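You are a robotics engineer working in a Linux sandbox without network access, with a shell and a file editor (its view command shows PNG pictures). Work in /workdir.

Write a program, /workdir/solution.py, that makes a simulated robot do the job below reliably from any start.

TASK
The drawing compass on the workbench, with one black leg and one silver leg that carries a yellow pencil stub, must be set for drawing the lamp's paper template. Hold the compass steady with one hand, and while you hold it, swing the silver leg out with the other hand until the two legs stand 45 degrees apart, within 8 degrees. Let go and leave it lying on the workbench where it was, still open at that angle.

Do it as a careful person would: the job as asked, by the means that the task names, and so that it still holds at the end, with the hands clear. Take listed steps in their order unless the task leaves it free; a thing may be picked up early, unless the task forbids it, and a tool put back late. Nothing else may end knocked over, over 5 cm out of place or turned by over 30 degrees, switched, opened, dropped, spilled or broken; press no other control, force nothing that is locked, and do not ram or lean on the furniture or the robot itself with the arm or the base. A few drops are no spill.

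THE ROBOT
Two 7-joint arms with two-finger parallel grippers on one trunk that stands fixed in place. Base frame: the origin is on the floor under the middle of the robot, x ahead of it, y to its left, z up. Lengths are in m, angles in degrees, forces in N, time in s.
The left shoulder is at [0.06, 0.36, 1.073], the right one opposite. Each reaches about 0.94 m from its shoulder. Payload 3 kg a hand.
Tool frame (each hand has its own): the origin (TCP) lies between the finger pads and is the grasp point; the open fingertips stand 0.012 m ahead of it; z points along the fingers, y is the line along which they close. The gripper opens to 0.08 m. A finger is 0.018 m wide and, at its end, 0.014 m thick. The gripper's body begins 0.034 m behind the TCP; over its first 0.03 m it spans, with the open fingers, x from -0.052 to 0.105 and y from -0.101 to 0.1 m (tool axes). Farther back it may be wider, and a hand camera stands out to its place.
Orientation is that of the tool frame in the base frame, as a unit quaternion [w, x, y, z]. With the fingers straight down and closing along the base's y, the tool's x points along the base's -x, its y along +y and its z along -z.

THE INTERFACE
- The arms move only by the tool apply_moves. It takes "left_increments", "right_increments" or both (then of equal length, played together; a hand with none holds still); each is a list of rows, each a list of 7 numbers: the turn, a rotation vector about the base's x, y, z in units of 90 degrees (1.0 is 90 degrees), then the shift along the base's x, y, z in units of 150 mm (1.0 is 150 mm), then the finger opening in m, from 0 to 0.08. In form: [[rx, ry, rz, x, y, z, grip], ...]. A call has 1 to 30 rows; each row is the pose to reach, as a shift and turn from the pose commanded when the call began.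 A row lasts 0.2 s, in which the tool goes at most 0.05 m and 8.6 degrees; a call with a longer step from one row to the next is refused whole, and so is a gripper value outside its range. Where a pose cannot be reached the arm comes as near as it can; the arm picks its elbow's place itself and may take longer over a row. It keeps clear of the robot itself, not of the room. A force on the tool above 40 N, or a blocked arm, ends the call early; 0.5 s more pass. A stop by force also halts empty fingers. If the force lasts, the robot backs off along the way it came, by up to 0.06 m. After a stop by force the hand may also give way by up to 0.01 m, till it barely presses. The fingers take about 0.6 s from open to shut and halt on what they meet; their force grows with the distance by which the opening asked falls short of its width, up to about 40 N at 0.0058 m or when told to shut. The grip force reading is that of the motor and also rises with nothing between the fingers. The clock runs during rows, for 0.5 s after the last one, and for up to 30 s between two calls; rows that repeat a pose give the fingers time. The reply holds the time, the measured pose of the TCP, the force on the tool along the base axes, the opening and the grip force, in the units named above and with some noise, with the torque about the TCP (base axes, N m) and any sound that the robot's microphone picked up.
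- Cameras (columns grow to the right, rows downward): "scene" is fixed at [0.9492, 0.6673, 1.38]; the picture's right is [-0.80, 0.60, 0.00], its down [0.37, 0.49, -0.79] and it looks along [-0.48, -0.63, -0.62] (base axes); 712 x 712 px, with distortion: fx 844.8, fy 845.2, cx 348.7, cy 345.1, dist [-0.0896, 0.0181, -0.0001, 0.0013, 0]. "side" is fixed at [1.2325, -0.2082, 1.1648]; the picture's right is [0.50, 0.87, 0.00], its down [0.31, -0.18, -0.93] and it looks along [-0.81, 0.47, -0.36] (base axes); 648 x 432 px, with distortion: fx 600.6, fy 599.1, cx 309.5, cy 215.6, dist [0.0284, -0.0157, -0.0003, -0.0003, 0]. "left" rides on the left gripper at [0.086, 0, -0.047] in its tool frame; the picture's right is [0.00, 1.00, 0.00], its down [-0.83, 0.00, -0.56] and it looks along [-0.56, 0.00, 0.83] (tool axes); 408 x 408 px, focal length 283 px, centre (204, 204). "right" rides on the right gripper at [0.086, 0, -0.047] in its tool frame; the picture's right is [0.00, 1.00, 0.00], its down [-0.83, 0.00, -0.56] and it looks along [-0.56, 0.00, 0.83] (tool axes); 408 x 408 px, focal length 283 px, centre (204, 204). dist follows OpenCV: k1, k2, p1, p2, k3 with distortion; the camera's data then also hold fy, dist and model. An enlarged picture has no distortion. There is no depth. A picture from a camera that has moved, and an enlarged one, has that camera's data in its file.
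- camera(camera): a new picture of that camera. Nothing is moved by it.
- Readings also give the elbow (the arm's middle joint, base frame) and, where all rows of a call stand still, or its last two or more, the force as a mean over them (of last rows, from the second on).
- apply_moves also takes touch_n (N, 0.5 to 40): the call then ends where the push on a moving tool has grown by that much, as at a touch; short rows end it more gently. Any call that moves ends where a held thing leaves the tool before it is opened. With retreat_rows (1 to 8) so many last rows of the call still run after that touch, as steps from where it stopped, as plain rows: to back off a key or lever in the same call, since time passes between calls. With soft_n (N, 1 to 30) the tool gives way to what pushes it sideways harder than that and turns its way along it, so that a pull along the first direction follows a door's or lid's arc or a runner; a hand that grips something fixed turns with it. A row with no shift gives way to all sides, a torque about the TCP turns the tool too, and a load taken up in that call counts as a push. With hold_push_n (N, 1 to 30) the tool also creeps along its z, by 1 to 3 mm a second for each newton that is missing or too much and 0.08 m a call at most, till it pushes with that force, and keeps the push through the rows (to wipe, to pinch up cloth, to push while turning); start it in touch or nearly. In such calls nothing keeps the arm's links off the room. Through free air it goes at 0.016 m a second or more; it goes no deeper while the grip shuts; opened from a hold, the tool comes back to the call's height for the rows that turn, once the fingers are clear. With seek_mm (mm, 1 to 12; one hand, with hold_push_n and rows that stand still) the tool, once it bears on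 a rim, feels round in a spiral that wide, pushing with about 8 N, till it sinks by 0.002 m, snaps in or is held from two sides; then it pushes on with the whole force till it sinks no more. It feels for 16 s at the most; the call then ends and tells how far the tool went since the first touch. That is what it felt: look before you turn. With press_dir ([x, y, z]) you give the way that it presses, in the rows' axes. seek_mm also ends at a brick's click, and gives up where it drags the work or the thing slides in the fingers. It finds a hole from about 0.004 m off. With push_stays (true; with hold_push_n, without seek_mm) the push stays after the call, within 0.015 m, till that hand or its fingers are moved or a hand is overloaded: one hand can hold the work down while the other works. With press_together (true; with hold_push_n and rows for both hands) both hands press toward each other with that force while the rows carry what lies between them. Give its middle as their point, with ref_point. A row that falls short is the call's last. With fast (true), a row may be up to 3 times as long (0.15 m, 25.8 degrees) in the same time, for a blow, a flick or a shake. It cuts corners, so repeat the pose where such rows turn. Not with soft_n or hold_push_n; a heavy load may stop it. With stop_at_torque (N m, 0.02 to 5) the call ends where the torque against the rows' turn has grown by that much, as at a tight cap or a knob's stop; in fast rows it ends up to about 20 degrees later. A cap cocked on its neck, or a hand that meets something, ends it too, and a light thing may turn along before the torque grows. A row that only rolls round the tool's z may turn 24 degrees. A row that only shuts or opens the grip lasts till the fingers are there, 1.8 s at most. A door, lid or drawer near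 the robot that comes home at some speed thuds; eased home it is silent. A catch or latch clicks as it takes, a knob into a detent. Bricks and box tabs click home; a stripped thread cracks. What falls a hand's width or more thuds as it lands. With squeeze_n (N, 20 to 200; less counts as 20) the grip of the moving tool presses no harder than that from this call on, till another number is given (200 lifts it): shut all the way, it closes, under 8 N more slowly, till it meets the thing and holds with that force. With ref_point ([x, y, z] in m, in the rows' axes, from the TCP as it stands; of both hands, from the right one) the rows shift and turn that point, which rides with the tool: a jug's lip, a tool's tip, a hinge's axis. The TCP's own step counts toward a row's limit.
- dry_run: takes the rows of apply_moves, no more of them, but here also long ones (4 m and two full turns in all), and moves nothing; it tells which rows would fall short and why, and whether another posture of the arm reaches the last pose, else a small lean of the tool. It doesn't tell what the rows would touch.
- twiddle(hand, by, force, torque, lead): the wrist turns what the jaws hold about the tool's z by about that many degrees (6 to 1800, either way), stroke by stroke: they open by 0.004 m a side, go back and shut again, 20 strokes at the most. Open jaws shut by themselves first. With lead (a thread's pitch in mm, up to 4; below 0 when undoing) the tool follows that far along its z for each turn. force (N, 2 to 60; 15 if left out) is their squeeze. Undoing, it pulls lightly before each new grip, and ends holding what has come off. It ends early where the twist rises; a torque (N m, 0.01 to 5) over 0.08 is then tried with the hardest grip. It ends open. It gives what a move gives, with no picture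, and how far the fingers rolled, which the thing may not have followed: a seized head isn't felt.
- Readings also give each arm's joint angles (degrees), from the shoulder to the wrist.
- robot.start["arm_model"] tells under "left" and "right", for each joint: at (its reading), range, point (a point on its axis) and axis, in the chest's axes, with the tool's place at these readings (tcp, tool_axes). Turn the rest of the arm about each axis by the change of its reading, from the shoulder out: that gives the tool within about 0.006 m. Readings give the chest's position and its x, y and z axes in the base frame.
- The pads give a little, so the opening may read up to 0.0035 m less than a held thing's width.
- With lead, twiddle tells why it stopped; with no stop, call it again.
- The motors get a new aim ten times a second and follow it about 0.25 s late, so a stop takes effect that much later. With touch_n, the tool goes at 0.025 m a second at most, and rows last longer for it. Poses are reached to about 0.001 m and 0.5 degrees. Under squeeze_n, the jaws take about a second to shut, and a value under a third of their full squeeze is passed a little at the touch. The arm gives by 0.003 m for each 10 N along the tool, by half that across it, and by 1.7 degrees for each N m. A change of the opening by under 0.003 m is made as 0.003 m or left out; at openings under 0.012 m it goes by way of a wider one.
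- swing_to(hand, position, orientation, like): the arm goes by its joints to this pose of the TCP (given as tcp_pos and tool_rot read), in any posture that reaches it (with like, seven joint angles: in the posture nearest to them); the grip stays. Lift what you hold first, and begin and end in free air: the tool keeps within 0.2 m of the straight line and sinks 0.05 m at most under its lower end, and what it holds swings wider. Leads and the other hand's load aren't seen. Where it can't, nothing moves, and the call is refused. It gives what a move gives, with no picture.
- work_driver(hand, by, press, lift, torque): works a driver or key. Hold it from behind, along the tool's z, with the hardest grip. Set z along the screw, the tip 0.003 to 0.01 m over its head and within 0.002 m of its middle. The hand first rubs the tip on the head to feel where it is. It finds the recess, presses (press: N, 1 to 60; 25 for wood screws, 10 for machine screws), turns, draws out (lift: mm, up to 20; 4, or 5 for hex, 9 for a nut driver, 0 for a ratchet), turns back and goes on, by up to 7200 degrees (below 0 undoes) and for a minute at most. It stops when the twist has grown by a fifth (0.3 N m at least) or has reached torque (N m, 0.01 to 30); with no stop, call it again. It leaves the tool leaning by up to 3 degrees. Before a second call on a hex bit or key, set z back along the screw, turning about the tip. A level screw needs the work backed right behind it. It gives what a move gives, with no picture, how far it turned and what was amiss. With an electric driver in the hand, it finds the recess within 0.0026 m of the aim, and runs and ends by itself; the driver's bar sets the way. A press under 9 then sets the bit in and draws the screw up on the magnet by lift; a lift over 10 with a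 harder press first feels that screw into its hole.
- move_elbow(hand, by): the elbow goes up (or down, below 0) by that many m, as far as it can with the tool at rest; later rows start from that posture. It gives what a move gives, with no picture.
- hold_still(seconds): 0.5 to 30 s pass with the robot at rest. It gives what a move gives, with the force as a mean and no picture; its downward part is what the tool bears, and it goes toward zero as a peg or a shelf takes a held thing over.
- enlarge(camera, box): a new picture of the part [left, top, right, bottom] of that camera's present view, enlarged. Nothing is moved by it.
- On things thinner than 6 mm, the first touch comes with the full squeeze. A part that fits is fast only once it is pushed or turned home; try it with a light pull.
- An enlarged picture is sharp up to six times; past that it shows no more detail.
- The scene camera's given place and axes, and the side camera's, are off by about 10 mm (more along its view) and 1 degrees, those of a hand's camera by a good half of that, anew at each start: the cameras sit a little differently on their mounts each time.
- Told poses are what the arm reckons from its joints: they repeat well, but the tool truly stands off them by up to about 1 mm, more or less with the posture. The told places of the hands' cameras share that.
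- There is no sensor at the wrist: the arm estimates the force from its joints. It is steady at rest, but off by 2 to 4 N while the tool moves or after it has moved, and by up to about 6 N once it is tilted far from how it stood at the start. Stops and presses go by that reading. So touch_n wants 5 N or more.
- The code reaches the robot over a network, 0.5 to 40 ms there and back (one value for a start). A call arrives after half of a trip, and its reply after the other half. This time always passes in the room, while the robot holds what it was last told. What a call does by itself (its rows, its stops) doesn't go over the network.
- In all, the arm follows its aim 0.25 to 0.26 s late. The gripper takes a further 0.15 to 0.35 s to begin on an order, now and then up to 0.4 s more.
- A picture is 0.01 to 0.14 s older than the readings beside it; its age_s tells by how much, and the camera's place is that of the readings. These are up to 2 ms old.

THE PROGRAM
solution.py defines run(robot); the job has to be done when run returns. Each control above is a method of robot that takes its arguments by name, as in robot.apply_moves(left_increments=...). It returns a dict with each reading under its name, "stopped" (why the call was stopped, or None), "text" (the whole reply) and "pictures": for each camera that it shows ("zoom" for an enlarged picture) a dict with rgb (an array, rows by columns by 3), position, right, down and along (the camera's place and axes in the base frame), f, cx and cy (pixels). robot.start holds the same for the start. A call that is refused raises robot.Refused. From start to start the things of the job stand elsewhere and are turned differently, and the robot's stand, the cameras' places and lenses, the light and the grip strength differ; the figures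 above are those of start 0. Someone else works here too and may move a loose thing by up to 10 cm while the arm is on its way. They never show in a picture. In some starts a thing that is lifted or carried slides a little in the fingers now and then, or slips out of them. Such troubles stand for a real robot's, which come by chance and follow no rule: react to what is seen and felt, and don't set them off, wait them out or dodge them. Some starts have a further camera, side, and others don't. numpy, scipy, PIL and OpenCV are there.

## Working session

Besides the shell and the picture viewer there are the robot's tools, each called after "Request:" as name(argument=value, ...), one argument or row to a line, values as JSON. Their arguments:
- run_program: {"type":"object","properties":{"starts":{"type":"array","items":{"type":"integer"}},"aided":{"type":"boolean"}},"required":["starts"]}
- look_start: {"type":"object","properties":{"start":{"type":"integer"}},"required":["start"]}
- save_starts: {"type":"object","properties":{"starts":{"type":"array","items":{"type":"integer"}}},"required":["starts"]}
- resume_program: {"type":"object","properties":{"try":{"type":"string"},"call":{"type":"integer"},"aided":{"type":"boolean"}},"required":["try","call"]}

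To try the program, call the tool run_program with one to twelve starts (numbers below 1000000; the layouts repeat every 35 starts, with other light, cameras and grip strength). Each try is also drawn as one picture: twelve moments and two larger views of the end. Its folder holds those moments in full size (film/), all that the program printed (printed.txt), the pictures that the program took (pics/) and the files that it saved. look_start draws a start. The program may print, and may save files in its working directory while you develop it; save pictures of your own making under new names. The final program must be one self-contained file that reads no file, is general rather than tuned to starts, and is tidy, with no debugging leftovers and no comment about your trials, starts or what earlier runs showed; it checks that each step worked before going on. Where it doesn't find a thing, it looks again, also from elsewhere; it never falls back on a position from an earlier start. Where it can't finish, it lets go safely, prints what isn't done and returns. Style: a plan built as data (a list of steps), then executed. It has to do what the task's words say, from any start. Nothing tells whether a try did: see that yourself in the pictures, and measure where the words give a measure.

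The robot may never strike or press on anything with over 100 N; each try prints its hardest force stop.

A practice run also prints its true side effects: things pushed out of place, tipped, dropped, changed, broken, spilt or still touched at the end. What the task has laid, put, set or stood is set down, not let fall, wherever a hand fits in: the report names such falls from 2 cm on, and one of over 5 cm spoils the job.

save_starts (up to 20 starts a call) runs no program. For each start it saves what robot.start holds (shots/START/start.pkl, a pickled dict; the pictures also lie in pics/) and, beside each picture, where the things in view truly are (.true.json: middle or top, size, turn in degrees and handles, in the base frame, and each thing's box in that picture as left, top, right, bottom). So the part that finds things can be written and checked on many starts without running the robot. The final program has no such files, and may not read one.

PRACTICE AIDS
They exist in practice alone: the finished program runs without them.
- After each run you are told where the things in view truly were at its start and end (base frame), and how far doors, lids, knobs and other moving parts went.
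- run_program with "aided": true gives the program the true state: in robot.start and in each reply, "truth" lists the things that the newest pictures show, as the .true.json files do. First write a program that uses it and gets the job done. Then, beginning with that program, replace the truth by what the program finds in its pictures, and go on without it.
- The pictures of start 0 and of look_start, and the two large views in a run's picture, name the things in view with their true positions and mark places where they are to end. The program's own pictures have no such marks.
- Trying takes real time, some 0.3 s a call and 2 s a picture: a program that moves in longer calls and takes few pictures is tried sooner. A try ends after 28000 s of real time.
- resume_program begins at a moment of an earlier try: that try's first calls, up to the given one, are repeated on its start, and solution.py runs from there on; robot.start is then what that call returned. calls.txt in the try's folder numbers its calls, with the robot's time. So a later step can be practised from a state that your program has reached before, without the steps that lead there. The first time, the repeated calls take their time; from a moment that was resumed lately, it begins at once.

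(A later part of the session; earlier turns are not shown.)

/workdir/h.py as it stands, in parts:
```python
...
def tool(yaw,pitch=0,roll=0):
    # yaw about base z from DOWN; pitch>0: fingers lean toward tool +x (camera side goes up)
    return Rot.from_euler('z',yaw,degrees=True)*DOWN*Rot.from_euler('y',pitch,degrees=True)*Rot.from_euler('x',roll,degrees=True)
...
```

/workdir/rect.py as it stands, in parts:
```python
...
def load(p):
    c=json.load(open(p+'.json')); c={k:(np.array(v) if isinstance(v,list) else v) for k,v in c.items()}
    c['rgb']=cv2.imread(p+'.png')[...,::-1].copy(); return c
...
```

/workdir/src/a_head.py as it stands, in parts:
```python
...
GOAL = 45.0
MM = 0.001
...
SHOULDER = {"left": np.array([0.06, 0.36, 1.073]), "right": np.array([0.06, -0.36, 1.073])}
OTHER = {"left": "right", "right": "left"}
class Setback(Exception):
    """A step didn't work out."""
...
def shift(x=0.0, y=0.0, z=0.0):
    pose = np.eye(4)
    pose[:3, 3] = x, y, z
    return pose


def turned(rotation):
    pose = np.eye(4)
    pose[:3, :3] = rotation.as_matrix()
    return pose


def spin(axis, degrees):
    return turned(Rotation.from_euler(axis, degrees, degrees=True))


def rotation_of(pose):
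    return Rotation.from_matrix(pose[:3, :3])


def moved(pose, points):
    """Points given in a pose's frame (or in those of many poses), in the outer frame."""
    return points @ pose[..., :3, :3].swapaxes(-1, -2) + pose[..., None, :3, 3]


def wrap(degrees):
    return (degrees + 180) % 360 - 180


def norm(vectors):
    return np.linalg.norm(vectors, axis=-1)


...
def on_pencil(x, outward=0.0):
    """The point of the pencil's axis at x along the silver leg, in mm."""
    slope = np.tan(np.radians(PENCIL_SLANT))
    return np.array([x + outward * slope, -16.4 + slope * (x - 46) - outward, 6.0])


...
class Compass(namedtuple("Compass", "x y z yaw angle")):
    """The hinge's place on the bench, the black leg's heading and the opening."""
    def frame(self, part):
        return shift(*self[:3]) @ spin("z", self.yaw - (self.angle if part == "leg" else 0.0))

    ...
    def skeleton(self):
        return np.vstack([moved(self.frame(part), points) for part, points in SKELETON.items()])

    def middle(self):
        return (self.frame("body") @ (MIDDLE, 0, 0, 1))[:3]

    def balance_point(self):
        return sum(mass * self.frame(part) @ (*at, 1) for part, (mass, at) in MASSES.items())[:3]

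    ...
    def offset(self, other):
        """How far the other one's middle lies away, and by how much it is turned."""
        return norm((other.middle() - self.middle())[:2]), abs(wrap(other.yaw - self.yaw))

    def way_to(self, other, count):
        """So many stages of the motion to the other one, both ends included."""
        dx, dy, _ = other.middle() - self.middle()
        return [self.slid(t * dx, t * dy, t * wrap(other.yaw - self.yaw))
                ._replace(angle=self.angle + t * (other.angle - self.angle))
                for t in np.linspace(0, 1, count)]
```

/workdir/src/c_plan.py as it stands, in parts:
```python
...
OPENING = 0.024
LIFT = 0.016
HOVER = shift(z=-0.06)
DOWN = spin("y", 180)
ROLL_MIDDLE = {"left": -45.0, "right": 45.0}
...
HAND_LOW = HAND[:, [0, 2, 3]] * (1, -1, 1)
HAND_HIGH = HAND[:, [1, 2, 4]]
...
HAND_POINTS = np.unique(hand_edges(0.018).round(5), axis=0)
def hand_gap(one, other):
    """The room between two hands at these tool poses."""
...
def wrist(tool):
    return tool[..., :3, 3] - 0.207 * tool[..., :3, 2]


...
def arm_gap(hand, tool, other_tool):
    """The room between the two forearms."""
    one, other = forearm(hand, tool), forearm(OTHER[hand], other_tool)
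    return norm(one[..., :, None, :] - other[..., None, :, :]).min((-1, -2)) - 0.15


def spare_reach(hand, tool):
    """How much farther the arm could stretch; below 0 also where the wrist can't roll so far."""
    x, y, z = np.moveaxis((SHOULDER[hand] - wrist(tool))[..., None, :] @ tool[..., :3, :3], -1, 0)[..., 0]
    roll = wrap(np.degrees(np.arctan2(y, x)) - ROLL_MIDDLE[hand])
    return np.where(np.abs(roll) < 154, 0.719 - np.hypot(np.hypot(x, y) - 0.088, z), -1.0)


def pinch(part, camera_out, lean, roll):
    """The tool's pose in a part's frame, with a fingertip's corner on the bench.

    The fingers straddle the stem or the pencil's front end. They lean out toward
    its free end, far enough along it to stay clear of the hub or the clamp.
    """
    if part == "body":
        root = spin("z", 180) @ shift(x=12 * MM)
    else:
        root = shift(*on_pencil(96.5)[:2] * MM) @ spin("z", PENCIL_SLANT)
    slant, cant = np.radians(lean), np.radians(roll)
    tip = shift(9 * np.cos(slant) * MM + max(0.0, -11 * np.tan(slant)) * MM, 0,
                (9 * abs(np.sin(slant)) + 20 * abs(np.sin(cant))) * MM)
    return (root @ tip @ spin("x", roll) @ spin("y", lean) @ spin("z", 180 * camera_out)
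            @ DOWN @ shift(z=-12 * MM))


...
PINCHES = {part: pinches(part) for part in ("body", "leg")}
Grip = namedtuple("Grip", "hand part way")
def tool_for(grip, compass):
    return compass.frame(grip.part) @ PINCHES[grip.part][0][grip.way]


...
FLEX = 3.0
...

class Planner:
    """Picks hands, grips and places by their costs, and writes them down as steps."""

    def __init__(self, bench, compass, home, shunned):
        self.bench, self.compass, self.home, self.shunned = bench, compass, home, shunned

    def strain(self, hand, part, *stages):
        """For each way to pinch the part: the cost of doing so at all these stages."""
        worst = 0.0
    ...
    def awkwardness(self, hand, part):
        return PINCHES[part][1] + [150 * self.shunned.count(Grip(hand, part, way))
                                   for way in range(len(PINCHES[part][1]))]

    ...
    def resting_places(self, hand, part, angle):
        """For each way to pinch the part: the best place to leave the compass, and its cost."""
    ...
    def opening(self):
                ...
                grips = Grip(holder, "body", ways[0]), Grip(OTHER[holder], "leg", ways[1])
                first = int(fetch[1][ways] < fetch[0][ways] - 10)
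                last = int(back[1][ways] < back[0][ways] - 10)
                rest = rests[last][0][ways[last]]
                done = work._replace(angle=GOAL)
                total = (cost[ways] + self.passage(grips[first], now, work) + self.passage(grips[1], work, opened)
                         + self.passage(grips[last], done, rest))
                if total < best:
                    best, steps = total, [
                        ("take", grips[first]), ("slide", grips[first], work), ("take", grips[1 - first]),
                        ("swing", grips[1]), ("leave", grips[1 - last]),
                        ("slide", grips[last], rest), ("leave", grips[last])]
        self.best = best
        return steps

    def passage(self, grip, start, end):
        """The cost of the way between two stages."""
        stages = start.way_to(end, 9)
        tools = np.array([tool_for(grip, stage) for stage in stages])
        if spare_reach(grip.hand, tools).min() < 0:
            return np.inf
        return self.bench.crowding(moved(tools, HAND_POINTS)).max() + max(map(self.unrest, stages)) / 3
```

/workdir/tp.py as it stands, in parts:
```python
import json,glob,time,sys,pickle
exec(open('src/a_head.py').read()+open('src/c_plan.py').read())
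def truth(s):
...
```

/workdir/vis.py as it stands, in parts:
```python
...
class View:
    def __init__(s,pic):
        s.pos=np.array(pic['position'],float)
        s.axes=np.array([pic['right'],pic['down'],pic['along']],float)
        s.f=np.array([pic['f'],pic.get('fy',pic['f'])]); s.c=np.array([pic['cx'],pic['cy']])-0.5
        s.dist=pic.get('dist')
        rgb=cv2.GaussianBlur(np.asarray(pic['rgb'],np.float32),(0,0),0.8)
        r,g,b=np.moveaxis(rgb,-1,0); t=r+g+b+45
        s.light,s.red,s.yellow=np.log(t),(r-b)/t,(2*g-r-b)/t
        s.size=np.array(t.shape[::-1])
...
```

```bash
cd /workdir/src && cat > b_vision.py <<'E'

# ---------------------------------------------------------------- pictures

class View:
    """A picture as brightness, redness and yellowness, with its camera."""

    def __init__(self, picture):
        self.eye = np.array(picture["position"], float)
        self.axes = np.array([picture["right"], picture["down"], picture["along"]], float)
        self.focal = np.array([picture["f"], picture.get("fy", picture["f"])])
        self.centre = np.array([picture["cx"], picture["cy"]]) - 0.5
        self.dist = picture.get("dist")
        r, g, b = np.moveaxis(cv2.GaussianBlur(np.asarray(picture["rgb"], np.float32), (0, 0), 0.8), -1, 0)
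        total = r + g + b + 45
        self.light, self.red, self.yellow = np.log(total), (r - b) / total, (2 * g - r - b) / total
        self.size = np.array(total.shape[::-1])
        self.blinds = []

    def project(self, points):
        seen = (points - self.eye) @ self.axes.T
        x, y = np.moveaxis(seen[..., :2] / np.maximum(seen[..., 2:], MM), -1, 0)
        if self.dist is not None:
            k1, k2, p1, p2, k3 = self.dist
            r = np.minimum(x * x + y * y, 1.0)
            gain = 1 + k1 * r + k2 * r ** 2 + k3 * r ** 3
            x, y = (x * gain + 2 * p1 * x * y + p2 * (r + 2 * x * x),
                    y * gain + 2 * p2 * x * y + p1 * (r + 2 * y * y))
        return np.stack([x, y], -1) * self.focal + self.centre

    def on_level(self, pixels, z):
        """Where the rays of these pixels meet the height z (hand cameras only)."""
        rays = (pixels - self.centre) / self.focal @ self.axes[:2] + self.axes[2]
        return self.eye + rays * ((z - self.eye[2]) / rays[..., 2])[..., None]

    def covers(self, pixels):
        return np.all((pixels >= 3) & (pixels < self.size - 4), -1)

    def sees(self, points):
        """Which points are in the picture and not behind one of its blinds (pose, box corners)."""
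        free = self.covers(self.project(points))
        for pose, low, high in self.blinds:
            eye = moved(np.linalg.inv(pose), self.eye[None])
            rays = moved(np.linalg.inv(pose), points)[:, None] - eye + 1e-9
            a, b = (low - eye) / rays, (high - eye) / rays
            enter, leave = np.minimum(a, b).max(-1), np.maximum(a, b).min(-1)
            free &= ~((enter < np.minimum(leave, 1)) & (leave > 0)).any(-1)
        return free

    def pixels_per_mm(self, points):
        return self.focal[0] * MM / norm(points - self.eye)

    def from_above(self, image, points):
        pixels = self.project(points).astype(np.float32)
        return cv2.remap(image, pixels, None, cv2.INTER_LINEAR, borderMode=cv2.BORDER_REPLICATE), self.covers(pixels)

    def remounted(self, tool, error):
        """The view with the camera shifted (mm, tool axes) and rolled (degrees) on its mount."""
        view = copy.copy(self)
        view.eye = self.eye + tool[:3, :3] @ error[:3] * MM
        view.axes = Rotation.from_rotvec(self.axes[2] * error[3], degrees=True).apply(self.axes)
        return view


def sample(image, pixels):
    return map_coordinates(image, [pixels[..., 1], pixels[..., 0]], order=1, mode="nearest")


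def grid(centre, half, cell):
    steps = np.arange(-half, half + cell / 2, cell)
    return np.stack([*np.meshgrid(steps, steps, indexing="ij"), np.zeros((len(steps),) * 2)], -1) + centre


def steepest_rise(profiles, steps):
    """Where each profile rises most, the middle being preferred, and by how much."""
    rise, at = profiles[:, 4:] - profiles[:, :-4], steps[2:-2]
    peak = np.argmax(rise * np.exp(-0.5 * (at / at[-1]) ** 2), 1).clip(1, len(at) - 2)
    before, top, after = (rise[np.arange(len(peak)), peak + k] for k in (-1, 0, 1))
    between = np.clip(0.5 * (before - after) / np.minimum(before - 2 * top + after, -1e-9), -1, 1)
    return at[peak] + between * (at[1] - at[0]), top


def robust_step(slopes, misses, weights, tolerance, stiffness, pull):
    """The least-squares step that explains the misses, little heeding outliers, with a prior."""
    step = np.zeros(slopes.shape[1])
    for _ in range(6):
        trust = weights / (1 + ((misses - slopes @ step) / tolerance) ** 2)
        step = np.linalg.solve(slopes.T @ (slopes * trust[:, None]) + np.diag(stiffness),
                               slopes.T @ (trust * misses) + stiffness * pull)
    return step


# Edges of a dark finger pad (x, y, z in mm, in the tool frame with the jaws shut),
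# each with the direction in the picture in which it gets brighter.
PAD = np.array(
    [(6.45, y, 11.7, 0, -1) for y in (2, 3.5, 5, 6.5, 8)]
    + [(-10.95, y, -3.75, 0, 1) for y in (2, 3.5, 5)]
    + [(x, y, 12.05, -1, 0) for x, y in ((4.05, -0.6), (2.55, -0.5), (1.05, 0), (-4.95, -0.45), (-6.45, -0.3), (-7.95, 0))]
    + [(-10.95, 0.4, z, -1, 0) for z in (9.6, 8.1, 0.1, -1.9)])
PAD_NORMALS = np.vstack([PAD[:, 3:], PAD[:, 3:] * (-1, 1)])


class Mount:
    """How a hand's camera truly sits, judged by where it sees that hand's finger pads."""

    SHIFTS = np.array(list(itertools.product(np.arange(-20.0, 21.0), repeat=3)))

    def __init__(self):
        self.votes, self.shots, self.error = 0.0, [], np.zeros(4)

    def learn(self, view, tool, width):
        pad = PAD[:, :3] * MM + (0, width / 2, 0)
        pads = moved(tool, np.vstack([pad, pad * (1, -1, 1)]))
        across = PAD_NORMALS * view.pixels_per_mm(pads.mean(0))
        pixels = view.project(pads - (self.SHIFTS @ tool[:3, :3].T * MM)[:, None])
        rise = sample(view.light, pixels + across) - sample(view.light, pixels - across)
        self.votes += (np.clip(rise, -0.3, 0.3) * view.covers(pixels)).mean(1)
        self.shots.append((view, tool, pads, across))
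        self.error = np.append(self.SHIFTS[self.votes.argmax()], 0)
        for reach in (1.6, 1.2, 0.8):
            slopes, misses, weights = map(np.concatenate, zip(*(self.compare(*shot, reach) for shot in self.shots)))
            self.error += robust_step(slopes, misses, weights, 0.3 * reach, np.array([1e-3, 1e-3, 1e-3, 0.1]), 0)

    def compare(self, view, tool, pads, across, reach):
        pixels = view.remounted(tool, self.error).project(pads)
        steps = np.arange(-reach - 0.4, reach + 0.41, 0.2)
        misses, rise = steepest_rise(np.exp(sample(view.light, pixels[:, None] + steps[:, None] * across[:, None]) / 2), steps)
        slopes = [((view.remounted(tool, self.error + nudge).project(pads) - pixels) * across).sum(1) / norm(across) ** 2
                  for nudge in np.eye(4)]
        return np.transpose(slopes), misses, np.clip(rise / 1.5, 0, 1) * view.covers(pixels)


# ----------------------------------------------------- finding the compass

CELL = 2.5 * MM
TURN = 4


def stencils(pieces):
    """For each heading: the pieces from above, less a ring round them."""
    made = []
    for yaw in range(0, 360, TURN):
        fine = np.zeros((500, 500), np.uint8)
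        for corners in pieces:
            flat = moved(spin("z", yaw), corners)[:, 1::-1] / CELL * 4 + 249.5
            cv2.fillConvexPoly(fine, cv2.convexHull(flat.round().astype(np.int32)), 255)
        shape = cv2.resize(fine, (125, 125), interpolation=cv2.INTER_AREA).astype(np.float32)
        ring = cv2.dilate(shape, np.ones((9, 9))) - cv2.dilate(shape, np.ones((5, 5)))
        made.append(shape / shape.sum() - 0.7 * ring / ring.sum())
    return made


BODY_STENCILS = stencils([corners for part, _, corners in PIECES if part == "body"])
PENCIL_STENCILS = stencils([corners for _, look, corners in PIECES if look == "yellow"])


def search(view, centre, half):
    """The best match of a dark body and a yellow pencil on the level of centre, as (score, compass)."""
    def matches(image, floor, span, full, shapes):
        flat, seen = view.from_above(image, points)
        flat = np.clip((flat - floor) / span * 255, 0, 255).astype(np.uint8)
        contrast = (flat.astype(np.float32) - cv2.medianBlur(flat, 27)) * span / 255
        marks = np.clip(contrast / full, 0, 1) * seen
        return np.maximum([cv2.filter2D(marks, -1, shape, borderType=cv2.BORDER_CONSTANT) for shape in shapes], 0)

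    points = grid(centre + 6 * MM * UP, half, CELL)
    body = matches(view.light, 3.5, 3.5, -0.6, BODY_STENCILS)
    pencil = matches(view.yellow, -0.2, 0.5, 0.06, PENCIL_STENCILS)
    openings = np.arange(80 // TURN)
    score = pencil.copy()
    for opening in openings[1:]:
        np.maximum(score, np.roll(pencil, opening, 0), out=score)
    score *= body
    heading, i, j = np.unravel_index(score.argmax(), score.shape)
    angle = TURN * pencil[heading - openings, i, j].argmax()
    return score.max(), Compass(*points[i, j, :2], centre[2], float(TURN * heading), float(angle))


Outline = namedtuple("Outline", "points on_leg normals looks")


def outline(view, compass):
    """Points every 2 mm along the compass's outline as the view shows it, each in its part's frame."""
    hulls = []
    for part, _, corners in PIECES:
        pixels = view.project(moved(compass.frame(part), corners)).astype(np.float32)
        order = cv2.convexHull(pixels, returnPoints=False)[:, 0]
        hulls.append((corners[order], pixels[order]))
    scale = view.pixels_per_mm(compass.middle())
    rows = []
    for (part, look, _), (corners, pixels) in zip(PIECES, hulls):
        others = [other for _, other in hulls if other is not pixels]
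        for i in range(len(corners) * (look != "wood")):
            side = pixels[i] - pixels[i - 1]
            count = int(norm(corners[i] - corners[i - 1]).clip(0, norm(side) / scale * MM) / (2 * MM) + 0.6)
            normal = np.array([side[1], -side[0]]) / (norm(side) + 1e-9)
            normal *= np.sign(normal @ (pixels[i] - pixels.mean(0)))
            for t in (np.arange(count) + 0.5) / max(count, 1):
                beside = (pixels[i - 1] + t * side + 0.7 * scale * normal).tolist()
                if all(cv2.pointPolygonTest(other, beside, True) < -0.6 * scale for other in others):
                    rows.append((corners[i - 1] + t * (corners[i] - corners[i - 1]), part == "leg", normal, look))
    return Outline(*map(np.array, zip(*rows)))


STEP = np.array([MM, MM, MM, 0.5, 0.5])
Match = namedtuple("Match", "slopes misses weights looks")


def match(view, compass, reach):
    """How far (mm) the edges in the view lie off the compass's outline, and how a STEP would change that."""
    line = outline(view, compass)
    points = compass.points(line.points, line.on_leg)
    pixels, scale = view.project(points), view.pixels_per_mm(points)
    spacing = max(0.35, 0.6 / scale.mean())
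    steps = np.arange(-int(reach / spacing) - 3, int(reach / spacing) + 4) * spacing
    across = pixels[:, None] + steps[:, None] * (line.normals * scale[:, None])[:, None]
    light, red, yellow = (sample(image, across) for image in (view.light, view.red, view.yellow))
    looks = line.looks[:, None]
    profiles = np.select([looks == "dark", looks == "yellow"], [light / 0.15 + red / 0.06, -yellow / 0.02], red / 0.02)
    misses, rise = steepest_rise(profiles, steps)
    slopes = [((view.project(Compass(*(compass + nudge)).points(line.points, line.on_leg)) - pixels) * line.normals).sum(1) / scale
              for nudge in np.diag(STEP)]
    seen = view.sees(points)
    return Match(np.transpose(slopes)[seen], misses[seen], np.clip(rise, 0, 1)[seen], line.looks[seen])


def fit(views, guess, doubt):
    """Fit the outline to the views; doubt tells how far each figure of the guess may be off.

    Returns the share of the outline that is borne out, and the compass.
    """
    def matches(compass, reach):
        return Match(*map(np.concatenate, zip(*(match(view, compass, reach) for view in views))))

    def settle(compass):
        for reach in (7, 5, 3.5, 2.5, 1.5, 1.2):
            slopes, misses, weights, looks = matches(compass, reach)
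            step = robust_step(slopes, misses, weights * np.where(looks == "silver", 0.4, 1), 0.3 * reach,
                               (STEP / doubt) ** 2, np.subtract(guess, compass) / STEP)
            compass = Compass(*(compass + step * STEP))
        _, misses, weights, looks = matches(compass, 2.5)
        hits = (np.abs(misses) < 1) & (weights > 0.6)
        return np.mean([hits[looks == look].sum() / max(30, np.sum(looks == look)) for look in ("dark", "yellow")]), compass

    return max(settle(guess._replace(yaw=guess.yaw + turn, angle=guess.angle + turn)) for turn in (0, -4, 4, -8, 8, 13))


# --------------------------------------------------------------- the bench

def front_edge(view, compass):
    """The longest step in colour before the compass, as a point on it and the way into the bench."""
    best = 0.0, compass.middle() - (0.3, 0, 0), np.array([1.0, 0.0, 0.0])
    for slant in np.arange(-15, 15.1, 1.5):
        pose = shift(*compass.middle()) @ spin("z", slant)
        points = moved(pose, grid(np.zeros(3), 0.3, CELL)[:130])
        (light, seen), (red, _) = (view.from_above(image, points) for image in (view.light, view.red))
        seen = seen[4:] & seen[:-4]
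        for row in np.flatnonzero(seen.sum(1) > 60):
            strength = sum(abs(np.median((image[row + 4] - image[row])[seen[row]])) / unit
                           for image, unit in ((light, 0.3), (red, 0.04)))
            if strength > max(best[0], 0.7):
                best = strength, points[row + 2, 120], pose[:3, 0]
    return best[1:]


def relief(views, level):
    """Points on the edges that the first view shows, their heights found by matching the other views."""
    def slopes(image):
        return np.dstack([cv2.Sobel(image, -1, 1, 0), cv2.Sobel(image, -1, 0, 1)]) / 8

    def patch(vectors):
        return cv2.blur(np.abs(vectors).sum(-1), (7, 7))

    first, *others = views
    pixels = np.dstack(np.meshgrid(*map(np.arange, first.size)))
    own = slopes(first.light)
    heights = level + np.arange(-0.004, 0.17, 0.004)
    misfit = np.zeros((len(heights), *first.light.shape), np.float32)
    for k, z in enumerate(heights):
        for other in others:
            warped, seen = other.from_above(other.light, first.on_level(pixels, z))
            theirs = slopes(warped)
            misfit[k] = np.maximum(misfit[k], np.where(seen, patch(own - theirs) / (patch(own) + patch(theirs) + 1e-6), 1))
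    sure = (norm(own) > 0.04) & (misfit.min(0) < 0.3)
    sure &= cv2.blur(sure.astype(np.float32), (9, 9)) > 0.12
    return first.on_level(pixels[sure], heights[misfit.argmin(0)[sure]])


class Bench:
    """The bench round the compass: its front edge, and the room beside what else is on it."""

    CELL, HALF, LAYER = 0.005, 0.5, 0.02

    def __init__(self, views, compass):
        self.edge, self.inward = front_edge(views[0], compass)
        self.corner = compass.middle() - (self.HALF, self.HALF, 0)
        things = relief(views, compass.z)
        own = norm(things[:, None] - compass.skeleton()).min(1, initial=1.0) < 0.02
        self.things = things[~own & (self.inside(things) > 0.015)]
        layer, i, j = self.cells(self.things + 0.015 * UP)
        tops = np.full((int(2 * self.HALF / self.CELL),) * 2, -1)
        tops[0, 0] = 10
        np.maximum.at(tops, (i, j), layer)
        self.room = np.array([distance_transform_edt(tops < k) * self.CELL for k in range(11)])

    def cells(self, points):
        i, j, layer = np.moveaxis((points - self.corner) / (self.CELL, self.CELL, self.LAYER), -1, 0).astype(int)
        last = int(2 * self.HALF / self.CELL) - 1
        return layer.clip(0, 10), i.clip(0, last), j.clip(0, last)

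    def inside(self, points):
        return (points - self.edge) @ self.inward

    def crowding(self, points):
        """A cost for a set of points (or each of many) that comes close to other things."""
        cells = self.cells(points)
        wanted = np.where(cells[0] > 0, 0.03, 0.012)
        return 10 * np.maximum(wanted - self.room[cells], 0).max(-1) / MM

E
python3 - <<'E'
import pickle
d=pickle.load(open('/workdir/runs/006_start3/out.pkl','rb'))
for k in ('scene','left','left_zoom','fzoom'): print(k,d[k]['rgb'].shape,d[k]['f'],d[k]['cx'],d[k]['cy'])
print(d['left_read'].keys())
E
cat /workdir/runs/004_start0/printed.txt | cut -c1-400 | head -30
```

```text
scene (712, 712, 3) 2103.0 612.1 -195.7
left (408, 408, 3) 282.6 204.0 204.0
left_zoom (408, 408, 3) 455.7 206.4 116.1
fzoom (408, 408, 3) 720.5 204.0 -112.2
dict_keys(['stopped', 'text', 'clock', 'left_tcp_pos', 'left_tool_rot', 'left_force', 'left_mean force', 'left_moment', 'left_gripper_width', 'left_grasp_force', 'left_joint angles', 'left_elbow', 'right_tcp_pos', 'right_tool_rot', 'right_force', 'right_mean force', 'right_moment', 'right_gripper_width', 'right_grasp_force', 'right_joint angles', 'right_elbow', "left joints allow a turn about the tool's z of", "right joints allow a turn about the tool's z of", 'chest position', 'chest axes', 'truth'])
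clock: 2.5
left_tcp_pos: [0.7003, 0.2503, 0.9003]
left_tool_rot: [0.0, 0.0, 1.0, 0.0]
left_force: [0.0, -1.5, 0.5]
left_mean force: [0.3, -1.18, 0.33]
left_moment: [0.0, -0.29, 0.14]
left_gripper_width: 0.08
left_grasp_force: 0.0
left_joint angles: [3.6, 29.1, 6.7, 104.2, -4.5, 46.9, 12.5]
left_elbow: [0.2838, 0.336, 1.309]
right_tcp_pos: [0.7004, -0.15, 0.9002]
right_tool_rot: [0.0, 0.0, 1.0, 0.0]
right_force: [1.1, 0.1, -0.2]
right_mean force: [0.88, 0.46, -0.8]
right_moment: [-0.17, 0.22, 0.05]
right_gripper_width: 0.08
right_grasp_force: 0.1
right_joint angles: [17.9, 32.8, 0.4, 97.8, -0.2, 49.5, 18.3]
right_elbow: [0.2889, -0.2861, 1.2941]
left joints allow a turn about the tool's z of: [250.0, -140.0]
right joints allow a turn about the tool's z of: [130.0, -250.0]
chest position: [0.0002, -0.0002, 1.073]
chest axes: [[1.0, -0.0001, 0.0], [0.0001, 1.0, 0.0], [0.0, 0.0, 1.0]] []
DRY 0.19665288925170898 {'stopped': None, 'text': 'right hand would fall short: row 17 (row 17: the arm would meet the other arm; short by 0.01 m and 0.0 degrees; no clear posture reaches the last pose from here; it does with the tool turned by [11.0, -11.0, 0.0] degrees about the base axes)', 'right hand would fall short': 'row 17 (row 17: the arm would meet the other arm; short by 0.01 m and 0.0
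DRY 0.35654258728027344 {'stopped': None, 'text': 'right hand would fall short: row 11, 12, 13, 14, 15, 16 (row 11: the arm would meet the other arm; short by 0.01 m and 0.0 degrees; another posture of the arm reaches the last pose)', 'right hand would fall short': 'row 11, 12, 13, 14, 15, 16 (row 11: the arm would meet the other arm; short by 0.01 m and 0.0 degrees; another posture of the arm rea
DRY 0.24163293838500977 {'stopped': None, 'text': 'left hand would fall short: row 12, 13, 14, 15, 16, 17, 18, 19, 20 (row 12: the arm is stretched; short by 0.004 m and 0.0 degrees; no clear posture reaches the last pose from here)', 'left hand would fall short': 'row 12, 13, 14, 15, 16, 17, 18, 19, 20 (row 12: the arm is stretched; short by 0.004 m and 0.0 degrees; no clear posture reaches the l
clock: 11.5
left_tcp_pos: [0.7003, 0.2004, 0.8501]
left_tool_rot: [0.0, -0.5, 0.866, 0.0]
left_force: [0.9, -0.1, -0.8]
```

```bash
cd /workdir/src && python3 - <<'E'
s=open('c_plan.py').read()
a=s.index('def spare_reach'); b=s.index('def pinch(')
s=s[:a]+'''def shoulder_seen(hand, tool):
    """The shoulder's x, y and z from the wrist, in the tool's axes."""
    return np.einsum("...i,...ij->j...", SHOULDER[hand] - wrist(tool), tool[..., :3, :3])


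def wrist_roll(hand, tool):
    """How far the last joint stands from the middle of its range."""
    x, y, _ = shoulder_seen(hand, tool)
    return wrap(np.degrees(np.arctan2(y, x)) - ROLL_MIDDLE[hand])


def spare_reach(hand, tool):
    """How much farther the arm could stretch; below 0 also where the wrist can't roll so far."""
    x, y, z = shoulder_seen(hand, tool)
    return np.where(np.abs(wrist_roll(hand, tool)) < 154, 0.719 - np.hypot(np.hypot(x, y) - 0.088, z), -1.0)


'''+s[b:]
s=s.replace('on_pencil(96.5)','on_pencil(97.5)')
s=s.replace('''                    best, steps = total, [
                        ("take", grips[first]), ("slide", grips[first], work), ("take", grips[1 - first]),
                        ("swing", grips[1]), ("leave", grips[1 - last]),
                        ("slide", grips[last], rest), ("leave", grips[last])]
        self.best = best
        return steps
''','''                    best, steps = total, [
                        ("take", grips[first]), *sliding(grips[first], now, work),
                        ("take", grips[1 - first]), ("swing", grips[1]), ("leave", grips[1 - last].hand),
                        *sliding(grips[last], done, rest), ("leave", grips[last].hand)]
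        self.best = best
        return steps

    def returning(self):
        """Steps that take the compass home with one hand, or None."""
        best, steps = np.inf, None
        for hand, part in itertools.product(SHOULDER, PINCHES):
            places, costs = self.resting_places(hand, part, self.compass.angle)
            costs = costs + self.strain(hand, part, self.compass) + self.awkwardness(hand, part)
            for way in np.flatnonzero(costs < best):
                grip = Grip(hand, part, way)
                total = costs[way] + self.passage(grip, self.compass, places[way])
                if total < best:
                    best, steps = total, [("take", grip), ("slide", grip, places[way]), ("leave", hand)]
        self.best = best
        return steps
''')
s=s.replace('''class Planner:''','''def sliding(grip, start, end):
    return [] if np.allclose(start, end) else [("slide", grip, end)]


class Planner:''')
open('c_plan.py','w').write(s)
E
cat > d_job.py <<'E'

# ------------------------------------------------------------------ moving

STANDBY = {hand: shift(0.42, 1.25 * shoulder[1], 1.06) @ DOWN for hand, shoulder in SHOULDER.items()}
FINGERS = (np.array([(-11, 12, -38), (-11, -32, -38)]) * MM, np.array([(9, 32, 12), (9, -12, 12)]) * MM)


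def glide(hand, start, end, step=0.03):
    """Poses along the straight line, turning the way that the wrist's roll allows."""
    headings = [np.degrees(np.arctan2(-tool[0, 1], tool[1, 1])) for tool in (start, end)]
    roll = wrist_roll(hand, end) - wrist_roll(hand, start)
    turn = roll + wrap(headings[1] - headings[0] - roll)
    tilt = (rotation_of(start).inv() * rotation_of(spin("z", -turn) @ end)).as_rotvec()
    way = (end - start)[:3, 3]
    count = int(max(norm(way) / step, (abs(turn) + np.degrees(norm(tilt))) / 5.5)) + 1
    return [shift(*(start[:3, 3] + t * way)) @ spin("z", t * turn) @ turned(rotation_of(start) * Rotation.from_rotvec(t * tilt))
            for t in np.arange(1, count + 1) / count]


class Arms:
    """The robot's two arms, moved by absolute poses."""

    def __init__(self, robot):
        self.robot, self.reading = robot, robot.start
        self.opening = {hand: 0.08 for hand in SHOULDER}
        self.mounts = {hand: Mount() for hand in SHOULDER}

    def tool(self, hand):
        w, *xyz = self.reading[hand + "_tool_rot"]
        return shift(*self.reading[hand + "_tcp_pos"]) @ turned(Rotation.from_quat([*xyz, w]))

    def width(self, hand):
        return self.reading[hand + "_gripper_width"]

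    def rows(self, hand, poses):
        start = self.tool(hand)
        return {hand + "_increments": [
            np.r_[rotation_of(pose @ np.linalg.inv(start)).as_rotvec(degrees=True) / 90,
                  (pose - start)[:3, 3] / 0.15, self.opening[hand]].tolist() for pose in poses]}

    def play(self, hand, poses, **options):
        """Go through the poses; returns why the hand stopped early, or None."""
        for first in range(0, len(poses), 30):
            self.reading = self.robot.apply_moves(**self.rows(hand, poses[first:first + 30]), **options)
            if self.reading["stopped"]:
                break
        return self.reading["stopped"]

    def follow(self, hand, poses, **options):
        """Go through the poses and make sure of arriving."""
        stopped = self.play(hand, poses + poses[-1:], **options)
        miss = np.linalg.solve(poses[-1], self.tool(hand))
        if stopped or norm(miss[:3, 3]) > 5 * MM or np.degrees(rotation_of(miss).magnitude()) > 4:
            raise Setback(f"the {hand} hand didn't arrive ({stopped or 'it fell short'})")

    def go(self, hand, goal, step=0.03, **options):
        self.follow(hand, glide(hand, self.tool(hand), goal, step), **options)

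    def rehearse(self, hand, poses):
        sparse = poses[::-1][::len(poses) // 30 + 1][::-1]
        if "would fall short" in self.robot.dry_run(**self.rows(hand, sparse))["text"]:
            raise Setback(f"the {hand} arm can't make that move")

    def travel(self, hand, goal, bench):
        """Go through free air, by way of the point that keeps best clear of the other hand and the things."""
        start, other = self.tool(hand), self.tool(OTHER[hand])
        low = min(start, goal, key=lambda tool: tool[2, 3])

        def route(up, out, bearing):
            via = shift(out * np.cos(bearing), out * np.sin(bearing), up) @ low
            return glide(hand, start, via) + glide(hand, via, goal)

        def cost(poses):
            tools = np.array(poses)
            room = np.minimum([hand_gap(tool, other) for tool in tools], arm_gap(hand, tools, other) + 0.03)
            return (len(poses) + np.sum(np.maximum(0.06 - room, 0) ** 2) / 0.01 ** 2 + 1e4 * (room.min() < 5 * MM)
                    + 1e3 * (spare_reach(hand, tools).min() < 0) + bench.crowding(moved(tools, HAND_POINTS)).max())

        asides = [(0, 0), *itertools.product((0.07, 0.16), np.arange(8) * np.pi / 4)]
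        self.follow(hand, min((route(up, *aside) for up in (0.04, 0.13) for aside in asides), key=cost))

    def jaws(self, hand, opening, **options):
        self.opening[hand] = opening
        self.play(hand, [self.tool(hand)] * 5, **options)

    def look(self, hand):
        """A picture from the hand's camera, which also teaches how that camera sits."""
        view = View(self.robot.camera(camera=hand)["pictures"][hand])
        self.mounts[hand].learn(view, self.tool(hand), self.width(hand))
        view.blinds = [(self.tool(OTHER[hand]), HAND_LOW, HAND_HIGH)]
        if self.opening[hand] == OPENING:
            view.blinds.append((self.tool(hand), *FINGERS))
        return view

    def look_closer(self, hand, view, point):
        middle, half = view.project(point), 105 * view.pixels_per_mm(point)
        corner = np.clip(middle - half, 0, np.maximum(view.size - 2 * half, 0))
        box = np.r_[corner, np.minimum(corner + 2 * half, view.size)].astype(int).tolist()
        return View(self.robot.enlarge(camera=hand, box=box)["pictures"]["zoom"])

    def corrected(self, hand, view):
        return view.remounted(self.tool(hand), self.mounts[hand].error)


# ----------------------------------------------------------------- the job

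ROUNDS = 8
BENCH_HEIGHTS = np.arange(0.66, 0.91, 0.06)
SQUEEZE = {"body": 200, "leg": 25}
WIDTHS = {"body": (0.002, 0.008), "leg": (0.003, 0.0095)}


def find(views, centre, half, heights, least):
    """Search the first view on several levels; returns the first match that all views bear out, or None."""
    found = [search(views[0], np.array([*centre[:2], z]), half) for z in heights]
    for _, rough in sorted(found, reverse=True)[:3]:
        score, compass = fit(views, rough, np.array([0.1, 0.1, 0.02, 30, 30]))
        if score > least and -3 < compass.angle < 80:
            return compass
    return None


class Job:
    """What is known of the compass and the hands, and the steps that a plan can name."""

    def __init__(self, robot):
        self.robot, self.arms = robot, Arms(robot)
        self.compass = self.bench = self.home = self.rest = None
        self.touched = False
        self.at_work = {}
        self.shunned = []

    # Looking

    def likely_places(self):
        """Where to look for the compass: where it was last, where a fixed camera shows it, all over the bench."""
        heights = BENCH_HEIGHTS
        if self.compass:
            heights = [self.compass.z]
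            yield self.compass.middle()
        for camera in ("scene", "side"):
            if camera in self.robot.start["pictures"]:
                view = View(self.robot.camera(camera=camera)["pictures"][camera])
                compass = find([view], (0.8, 0.0), 0.5, heights, 0.3)
                if compass:
                    yield compass.middle()
        for x, y in itertools.product((0.8, 0.62), (0.15, -0.15, 0.4, -0.4)):
            yield np.array([x, y, np.median(heights)])

    def view_from_above(self, place):
        """Look at a place from three sides; returns whether the compass is there."""
        arms = self.arms
        hand = min(SHOULDER, key=lambda hand: norm(place - SHOULDER[hand]))
        dx, dy, _ = place - SHOULDER[hand]
        ray = shift(*SHOULDER[hand][:2], place[2] + 0.27) @ spin("z", np.degrees(np.arctan2(dy, dx)))
        ahead = min(np.hypot(dx, dy) - 0.07, 0.75)
        self.park(OTHER[hand])
        arms.opening[hand] = 0.08
        views = []
        for back, aside in ((0.07, 0.05), (0.07, -0.05), (0.0, 0.0)):
            arms.go(hand, ray @ shift(ahead - back, aside) @ DOWN)
            views.insert(0, arms.look(hand))
        views = [arms.corrected(hand, view) for view in views]
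        rough = find(views, place, 0.3, place[2] + np.array([0, -0.03, 0.03, -0.06, 0.06]), 0.3)
        score = 0.0
        if rough:
            close = arms.corrected(hand, arms.look_closer(hand, views[0], rough.middle()))
            score, compass = fit([close], rough, np.array([0.01, 0.01, 0.001, 10, 10]))
        self.park(hand)
        if score > 0.4:
            self.compass, self.bench = compass, Bench(views[::-1], compass)
        return score > 0.4

    def survey(self):
        if not any(self.view_from_above(place) for place in self.likely_places()):
            raise Setback("the compass is nowhere to be seen")
        if not self.touched:
            self.home = self.rest = self.compass

    def sight(self, hand):
        """From just above the grip: make sure that the compass is still there, and just where."""
        view = self.arms.look(hand)
        score, compass = fit([self.arms.corrected(hand, view)], self.compass, np.array([0.01, 0.01, 0.0004, 5, 2]))
        far, turn = self.compass.offset(compass)
        if score < 0.3 or far > 0.012 or turn > 12:
            raise Setback(f"the {hand} hand doesn't see the compass where it should be")
        self.compass = compass

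    # Steps

    def take(self, grip):
        arms, hand = self.arms, grip.hand
        self.shunned.append(grip)
        self.at_work[hand] = None
        arms.opening[hand] = OPENING
        arms.travel(hand, tool_for(grip, self.compass) @ HOVER, self.bench)
        self.sight(hand)
        tool = tool_for(grip, self.compass)
        arms.go(hand, shift(z=LIFT) @ tool, 0.005, touch_n=8)
        arms.go(hand, shift(z=self.feel_bench(hand, tool) + 0.7 * MM) @ tool)
        arms.jaws(hand, 0.0, squeeze_n=SQUEEZE[grip.part])
        self.at_work[hand] = grip
        self.check_hold()
        self.touched = True
        self.shunned.pop()

    def feel_bench(self, hand, tool):
        """Let the fingertips down till they touch twice alike; returns how much higher than expected."""
        last = np.inf
        for _ in range(4):
            if not self.arms.play(hand, glide(hand, self.arms.tool(hand), shift(z=-7 * MM) @ tool, 2 * MM), touch_n=5):
                return 0.0
            height = self.arms.tool(hand)[2, 3] - tool[2, 3]
            if abs(height - last) < 0.7 * MM and height < 4.5 * MM:
                return height
            last = height
            self.arms.go(hand, shift(z=height + 3 * MM) @ tool)
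        raise Setback(f"something is under the {hand} hand's fingers")

    def check_hold(self):
        for hand, grip in self.at_work.items():
            if grip and not WIDTHS[grip.part][0] < self.arms.width(hand) < WIDTHS[grip.part][1]:
                self.at_work[hand] = None
                raise Setback(f"the {hand} hand has no proper hold")

    def lead(self, grip, stages, limit):
        """Move the gripped part through these stages, pushing no harder than the limit."""
        held = np.linalg.solve(self.compass.frame(grip.part), self.arms.tool(grip.hand))
        poses = [stage.frame(grip.part) @ held for stage in stages]
        self.arms.rehearse(grip.hand, poses)
        self.arms.follow(grip.hand, poses, touch_n=limit)
        self.compass = stages[-1]
        self.check_hold()

    def slide(self, grip, place):
        place = place._replace(angle=self.compass.angle)
        far, turn = self.compass.offset(place)
        self.lead(grip, self.compass.way_to(place, int(far / 0.006 + turn / 3) + 2)[1:], 12)

    def swing(self, grip):
        """Swing the leg past the goal by as much as the hands give, and ease back."""
        start = self.compass.angle
        swung = GOAL + np.copysign(FLEX, GOAL - start)
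        angles = np.r_[np.linspace(start, swung, 25)[1:], np.linspace(swung, GOAL, 4)[1:]]
        self.lead(grip, [self.compass._replace(angle=angle) for angle in angles], 20)

    def leave(self, hand):
        arms = self.arms
        self.at_work[hand] = None
        if arms.opening[hand] < OPENING:
            arms.jaws(hand, OPENING)
            if arms.width(hand) < OPENING - 4 * MM:
                raise Setback(f"the {hand} hand doesn't open")
        tool = arms.tool(hand)
        if tool[2, 3] < self.compass.z + 0.04:
            arms.follow(hand, glide(hand, tool, shift(z=LIFT) @ tool, 0.005)
                        + glide(hand, shift(z=LIFT) @ tool, tool @ HOVER, 0.015))
        arms.travel(hand, STANDBY[hand], self.bench)
        del self.at_work[hand]

    def park(self, hand):
        if norm((self.arms.tool(hand) - STANDBY[hand])[:3, 3]) > 0.01:
            self.arms.go(hand, STANDBY[hand])

    # Rounds

    def angle_set(self):
        return abs(self.compass.angle - GOAL) < 4

    def at_rest(self):
        far, turn = self.rest.offset(self.compass)
        return far < 0.012 and turn < 8

    def plan(self):
        """The steps that are still to do."""
        if self.angle_set() and self.at_rest():
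            return []
        planner = Planner(self.bench, self.compass, self.home, self.shunned)
        steps = planner.returning() if self.angle_set() else planner.opening()
        if not steps:
            raise Setback("the hands can't get at the compass where it lies")
        self.rest = steps[-2][2] if steps[-2][0] == "slide" else self.compass
        return steps

    def retreat(self, origin):
        """The steps that get the hands clear; a hand that still holds the compass first slides it back."""
        holders = [grip for grip in self.at_work.values() if grip][:1]
        steps = [("leave", hand) for hand in reversed(self.at_work) if self.at_work[hand] not in holders]
        for grip in holders:
            steps += [("slide", grip, origin), ("leave", grip.hand)]
        return steps

    def execute(self, steps):
        for name, *arguments in steps:
            getattr(self, name)(*arguments)


def run(robot):
    job = Job(robot)
    troubles = (Setback, robot.Refused)
    for _ in range(ROUNDS):
        origin = None
        try:
            job.survey()
            origin, steps = job.compass, job.plan()
            if not steps:
                print(f"Done: the compass lies in its place, open at {job.compass.angle:.0f} degrees.")
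                return
            job.execute(steps)
        except troubles as trouble:
            print(f"Setback: {trouble}.")
            for step in job.retreat(origin):
                try:
                    job.execute([step])
                except troubles as further:
                    print(f"Setback while letting go: {further}.")
    print("Not done: the compass isn't seen lying in its place, open at 45 degrees.")
E
cat > z_dev.py <<'E'


# ======== development wrapper
import pickle as _pk, time as _tm
_LOG=[]; _T={}
def _truth():
    if 'compass leg' not in _T: return None
    l=_T['compass leg']; return Compass(l['pivot'][0],l['pivot'][1],0.78,_T['drawing compass']['yaw'],l['now'])
def _err(c):
    t=_truth()
    if t is None or c is None: return None
    d=np.linalg.solve(t.frame('body'),c.frame('body'))[:3,3]*1e3
    return np.round([*d,wrap(c.yaw-t.yaw),c.angle-t.angle],1).tolist()
class _R:
    def __init__(s,r): s._r=r; s.start=r.start; s.Refused=r.Refused; s._note('start',r.start)
    def _note(s,n,r):
        for t in r.get('truth',[]) or []: _T[t['name']]=t
        for k,p in (r.get('pictures') or {}).items():
            if n!='start': _LOG.append(('pic',k,p,_truth()))
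    def __getattr__(s,n):
        f=getattr(s._r,n)
        def g(**k):
            r=f(**k); s._note(n,r)
            if n=='dry_run' and 'short' in r['text']: print('   dry:',r['text'][:300])
            if n=='apply_moves':
                if r['stopped'] and k.get('touch_n')!=5: print('   stopped:',r['stopped'])
                if 'ound' in r['text'] or 'hud' in r['text']: print('   TEXT',[l for l in r['text'].split('\n') if 'ound' in l or 'hud' in l])
            return r
        return g
_styles=[(True,l) for l in (-30,-20,-10,0,8,14,19)]+[(False,l) for l in (-19,-10,0,10,19,25,31,36)]
def _g(x):
    if isinstance(x,Grip): return f"{x.hand[0]}:{x.part}:{'out' if _styles[x.way//3][0] else 'in'}{_styles[x.way//3][1]}r{(0,-5,5)[x.way%3]}"
    if isinstance(x,Compass): return '(%.3f %.3f %.0f %.0f)'%(*x.middle()[:2],x.yaw,x.angle)
    return str(x)
def _wrap(cls,name,after):
    f=getattr(cls,name)
    def g(self,*a,**k):
        r=f(self,*a,**k); after(self,r,*a); return r
    setattr(cls,name,g)
def _state(j):
    r=j.arms.reading
    return f"t={r['clock']} w={r['left_gripper_width']},{r['right_gripper_width']} g={r['left_grasp_force']},{r['right_grasp_force']} Mz={r['left_moment'][2]},{r['right_moment'][2]} true={_g(_truth())} err={_err(j.compass)}"
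for _n in ('take','slide','swing','leave'): _wrap(Job,_n,lambda j,r,*a,_n=_n:print(' ',_n,*map(_g,a),_state(j)))
_wrap(Job,'survey',lambda j,r:print('survey',_g(j.compass),'err',_err(j.compass),'edge',np.round(j.bench.edge[0],3),np.round(j.bench.inward[1],2),'inside',round(j.bench.inside(j.compass.balance_point()),3),'things',len(j.bench.things),'t',j.arms.reading['clock']))
_wrap(Job,'plan',lambda j,r:print('plan',[(s[0],*map(_g,s[1:])) for s in r]))
_wrap(Job,'feel_bench',lambda j,r,h,t:print('    feel',round(r*1e3,1)))
_wrap(Arms,'look',lambda a,r,h:_LOG.append(('look',h,a.tool(h),a.tool(OTHER[h]),a.width(h),a.mounts[h].error.copy())))
_fit=fit
def fit(views,guess,doubt):
    r=_fit(views,guess,doubt); _LOG.append(('fit',len(views),tuple(guess),doubt,r[0],tuple(r[1])))
    print('    fit',len(views),'score',round(r[0],2),'guess',_err(guess),'->',_err(r[1]) or _g(r[1])); return r
_run=run
def run(robot):
    try: _run(_R(robot))
    finally:
        _pk.dump([tuple(tuple(y) if isinstance(y,Compass) else y for y in x) for x in _LOG],open('log.pkl','wb')); print('cpu',round(_tm.process_time()))
E
cat > ../mk.sh <<'E'
cd /workdir/src; cat a_head.py b_vision.py c_plan.py d_job.py > ../core.py
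if [ "$1" = final ]; then cp ../core.py ../solution.py; else cat ../core.py z_dev.py > ../solution.py; fi
E
cd ..; sh mk.sh; cat > ts.py <<'E'
import sys,pickle,glob,json,time
from core import *
def truth(s):
    th={}
    for f in glob.glob(f'shots/{s}/pics/*.true.json'):
        for t in json.load(open(f))['things']: th[t['name']]=t
    l=th['compass leg']; return Compass(l['pivot'][0],l['pivot'][1],0.78,th['drawing compass']['yaw'],l['now'])
def err(c,t): return np.round([(c.x-t.x)*1e3,(c.y-t.y)*1e3,(c.z-t.z)*1e3,wrap(c.yaw-t.yaw),c.angle-t.angle],1)
if __name__=='__main__':
  for s in map(int,sys.argv[2:]):
    d=pickle.load(open(f'shots/{s}/start.pkl','rb')); t0=time.time()
    if sys.argv[1] not in d['pictures']: continue
    v=View(d['pictures'][sys.argv[1]]); F=[search(v,np.array([.8,0,z]),.5) for z in BENCH_HEIGHTS]; t1=time.time()
    sc,c=fit([v],max(F)[1],np.array([0.1, 0.1, 0.02, 30, 30]))
    print(s,np.round([f[0] for f in F],2),round(sc,2),err(c,truth(s)),round(t1-t0,1),round(time.time()-t1,1),flush=True)
E
export OMP_NUM_THREADS=1; (python3 ts.py scene $(seq 0 17) > /tmp/a.txt 2>&1 &  python3 ts.py scene $(seq 18 34) > /tmp/b.txt 2>&1; wait); cat /tmp/a.txt /tmp/b.txt
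```

```text
0 [0.36 0.4  0.45 0.41 0.31] 0.88 [-11.1  12.2   0.1   0.3  -0.2] 5.9 0.3
1 [0.24 0.24 0.22 0.25 0.22] 0.54 [ 4.7 33.  44.6  3.1  3.4] 5.9 0.3
2 [0.35 0.37 0.46 0.42 0.28] 0.74 [-11.3   6.2 -13.2  -0.7   0.2] 6.0 0.3
3 [0.47 0.51 0.55 0.49 0.42] 0.96 [-33.5   3.3  -9.5   1.2  -0.2] 6.0 0.4
4 [0.41 0.47 0.54 0.53 0.41] 0.95 [-21.1   5.1  -1.8  -0.4   0.2] 5.9 0.3
5 [0.32 0.28 0.32 0.34 0.3 ] 0.86 [ 5.  -1.6 13.2  0.3  0. ] 5.9 0.3
6 [0.35 0.42 0.44 0.39 0.28] 0.86 [18.3 11.3  3.4 -0.4 -0.3] 6.0 0.3
7 [0.35 0.38 0.47 0.44 0.31] 0.88 [ -7.7 -15.    9.4  -0.2  -0. ] 6.0 0.3
8 [0.44 0.53 0.62 0.54 0.4 ] 0.9 [  0.5 -12.4   0.3   0.4   0.3] 6.0 0.3
9 [0.29 0.32 0.38 0.43 0.39] 0.84 [13.  -2.3 24.1  0.7  0.3] 5.8 0.3
10 [0.33 0.35 0.4  0.4  0.32] 0.57 [-17.6  -8.8   9.9  -0.6  -0.2] 6.0 0.3
11 [0.39 0.41 0.46 0.49 0.43] 0.63 [17.7  7.4 32.3 -0.1  0.2] 6.2 0.3
12 [0.21 0.17 0.22 0.22 0.19] 0.56 [ 4.  15.5 31.4  3.   5.6] 6.0 0.3
13 [0.33 0.39 0.48 0.51 0.42] 0.77 [15.9 -8.3 22.2  0.1  0.3] 6.0 0.3
14 [0.4  0.42 0.49 0.46 0.33] 0.79 [-3.6 15.1 13.6 -1.7 -0.9] 6.1 0.3
15 [0.51 0.51 0.59 0.54 0.38] 0.76 [7.3 5.1 6.4 0.1 0. ] 5.7 0.3
16 [0.13 0.13 0.15 0.16 0.16] 0.66 [-19.8  16.5   5.8  -0.1   0.8] 5.8 0.3
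17 [0.33 0.4  0.45 0.46 0.41] 0.77 [ 24.7 -10.5  13.3   0.4   0.6] 5.7 0.3
18 [0.37 0.39 0.4  0.34 0.26] 0.61 [-5.6  4.5 -4.7  1.1  0. ] 5.9 0.3
19 [0.25 0.23 0.24 0.25 0.2 ] 0.51 [ -25.6  -87.2 -133.4   -1.5    6.2] 6.0 0.3
20 [0.45 0.49 0.53 0.5  0.4 ] 0.62 [-21.1  13.  -15.5  -0.1   0.2] 5.9 0.3
21 [0.24 0.3  0.36 0.38 0.32] 0.81 [ -7.2 -15.5   8.   -0.5  -0.3] 6.1 0.4
22 [0.31 0.32 0.39 0.42 0.36] 0.8 [-7.6  4.6  5.8 -0.5  0.4] 5.9 0.3
23 [0.51 0.55 0.59 0.53 0.35] 0.94 [ 16.8 -14.3   3.1  -0.2   0.3] 5.9 0.3
24 [0.34 0.43 0.5  0.51 0.42] 0.87 [ 12.3 -19.9  37.1  -1.5  -0.7] 6.0 0.3
25 [0.4  0.42 0.54 0.5  0.37] 0.85 [-14.7  -8.2   1.3   0.4   0. ] 6.0 0.3
26 [0.45 0.53 0.55 0.54 0.42] 0.58 [-4.9  6.  -8.9  0.  -0.1] 5.9 0.3
27 [0.29 0.35 0.38 0.35 0.26] 0.81 [13.9 -0.5 -6.8  1.3 -0.2] 5.9 0.3
28 [0.27 0.28 0.3  0.29 0.24] 0.59 [ 2.1 -2.2  9.4  1.   0.1] 5.9 0.3
29 [0.43 0.42 0.51 0.57 0.46] 0.9 [16.3 16.4 21.9  0.1  0.3] 6.2 0.3
30 [0.49 0.57 0.65 0.58 0.45] 0.92 [22.5 -7.  12.2 -0.6  0.1] 6.0 0.3
31 [0.53 0.57 0.64 0.54 0.4 ] 0.94 [20.3  3.8  4.9  0.1  0.3] 6.1 0.3
32 [0.4  0.49 0.55 0.5  0.36] 0.96 [-4.4 -3.6 -5.9 -1.2  0.2] 6.0 0.3
33 [0.29 0.32 0.41 0.45 0.41] 0.89 [ 8.7 11.  25.5  0.7  0.3] 5.8 0.3
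34 [0.41 0.48 0.51 0.45 0.35] 0.58 [  3.1   9.6 -13.8  -1.5   0.3] 5.8 0.3
```

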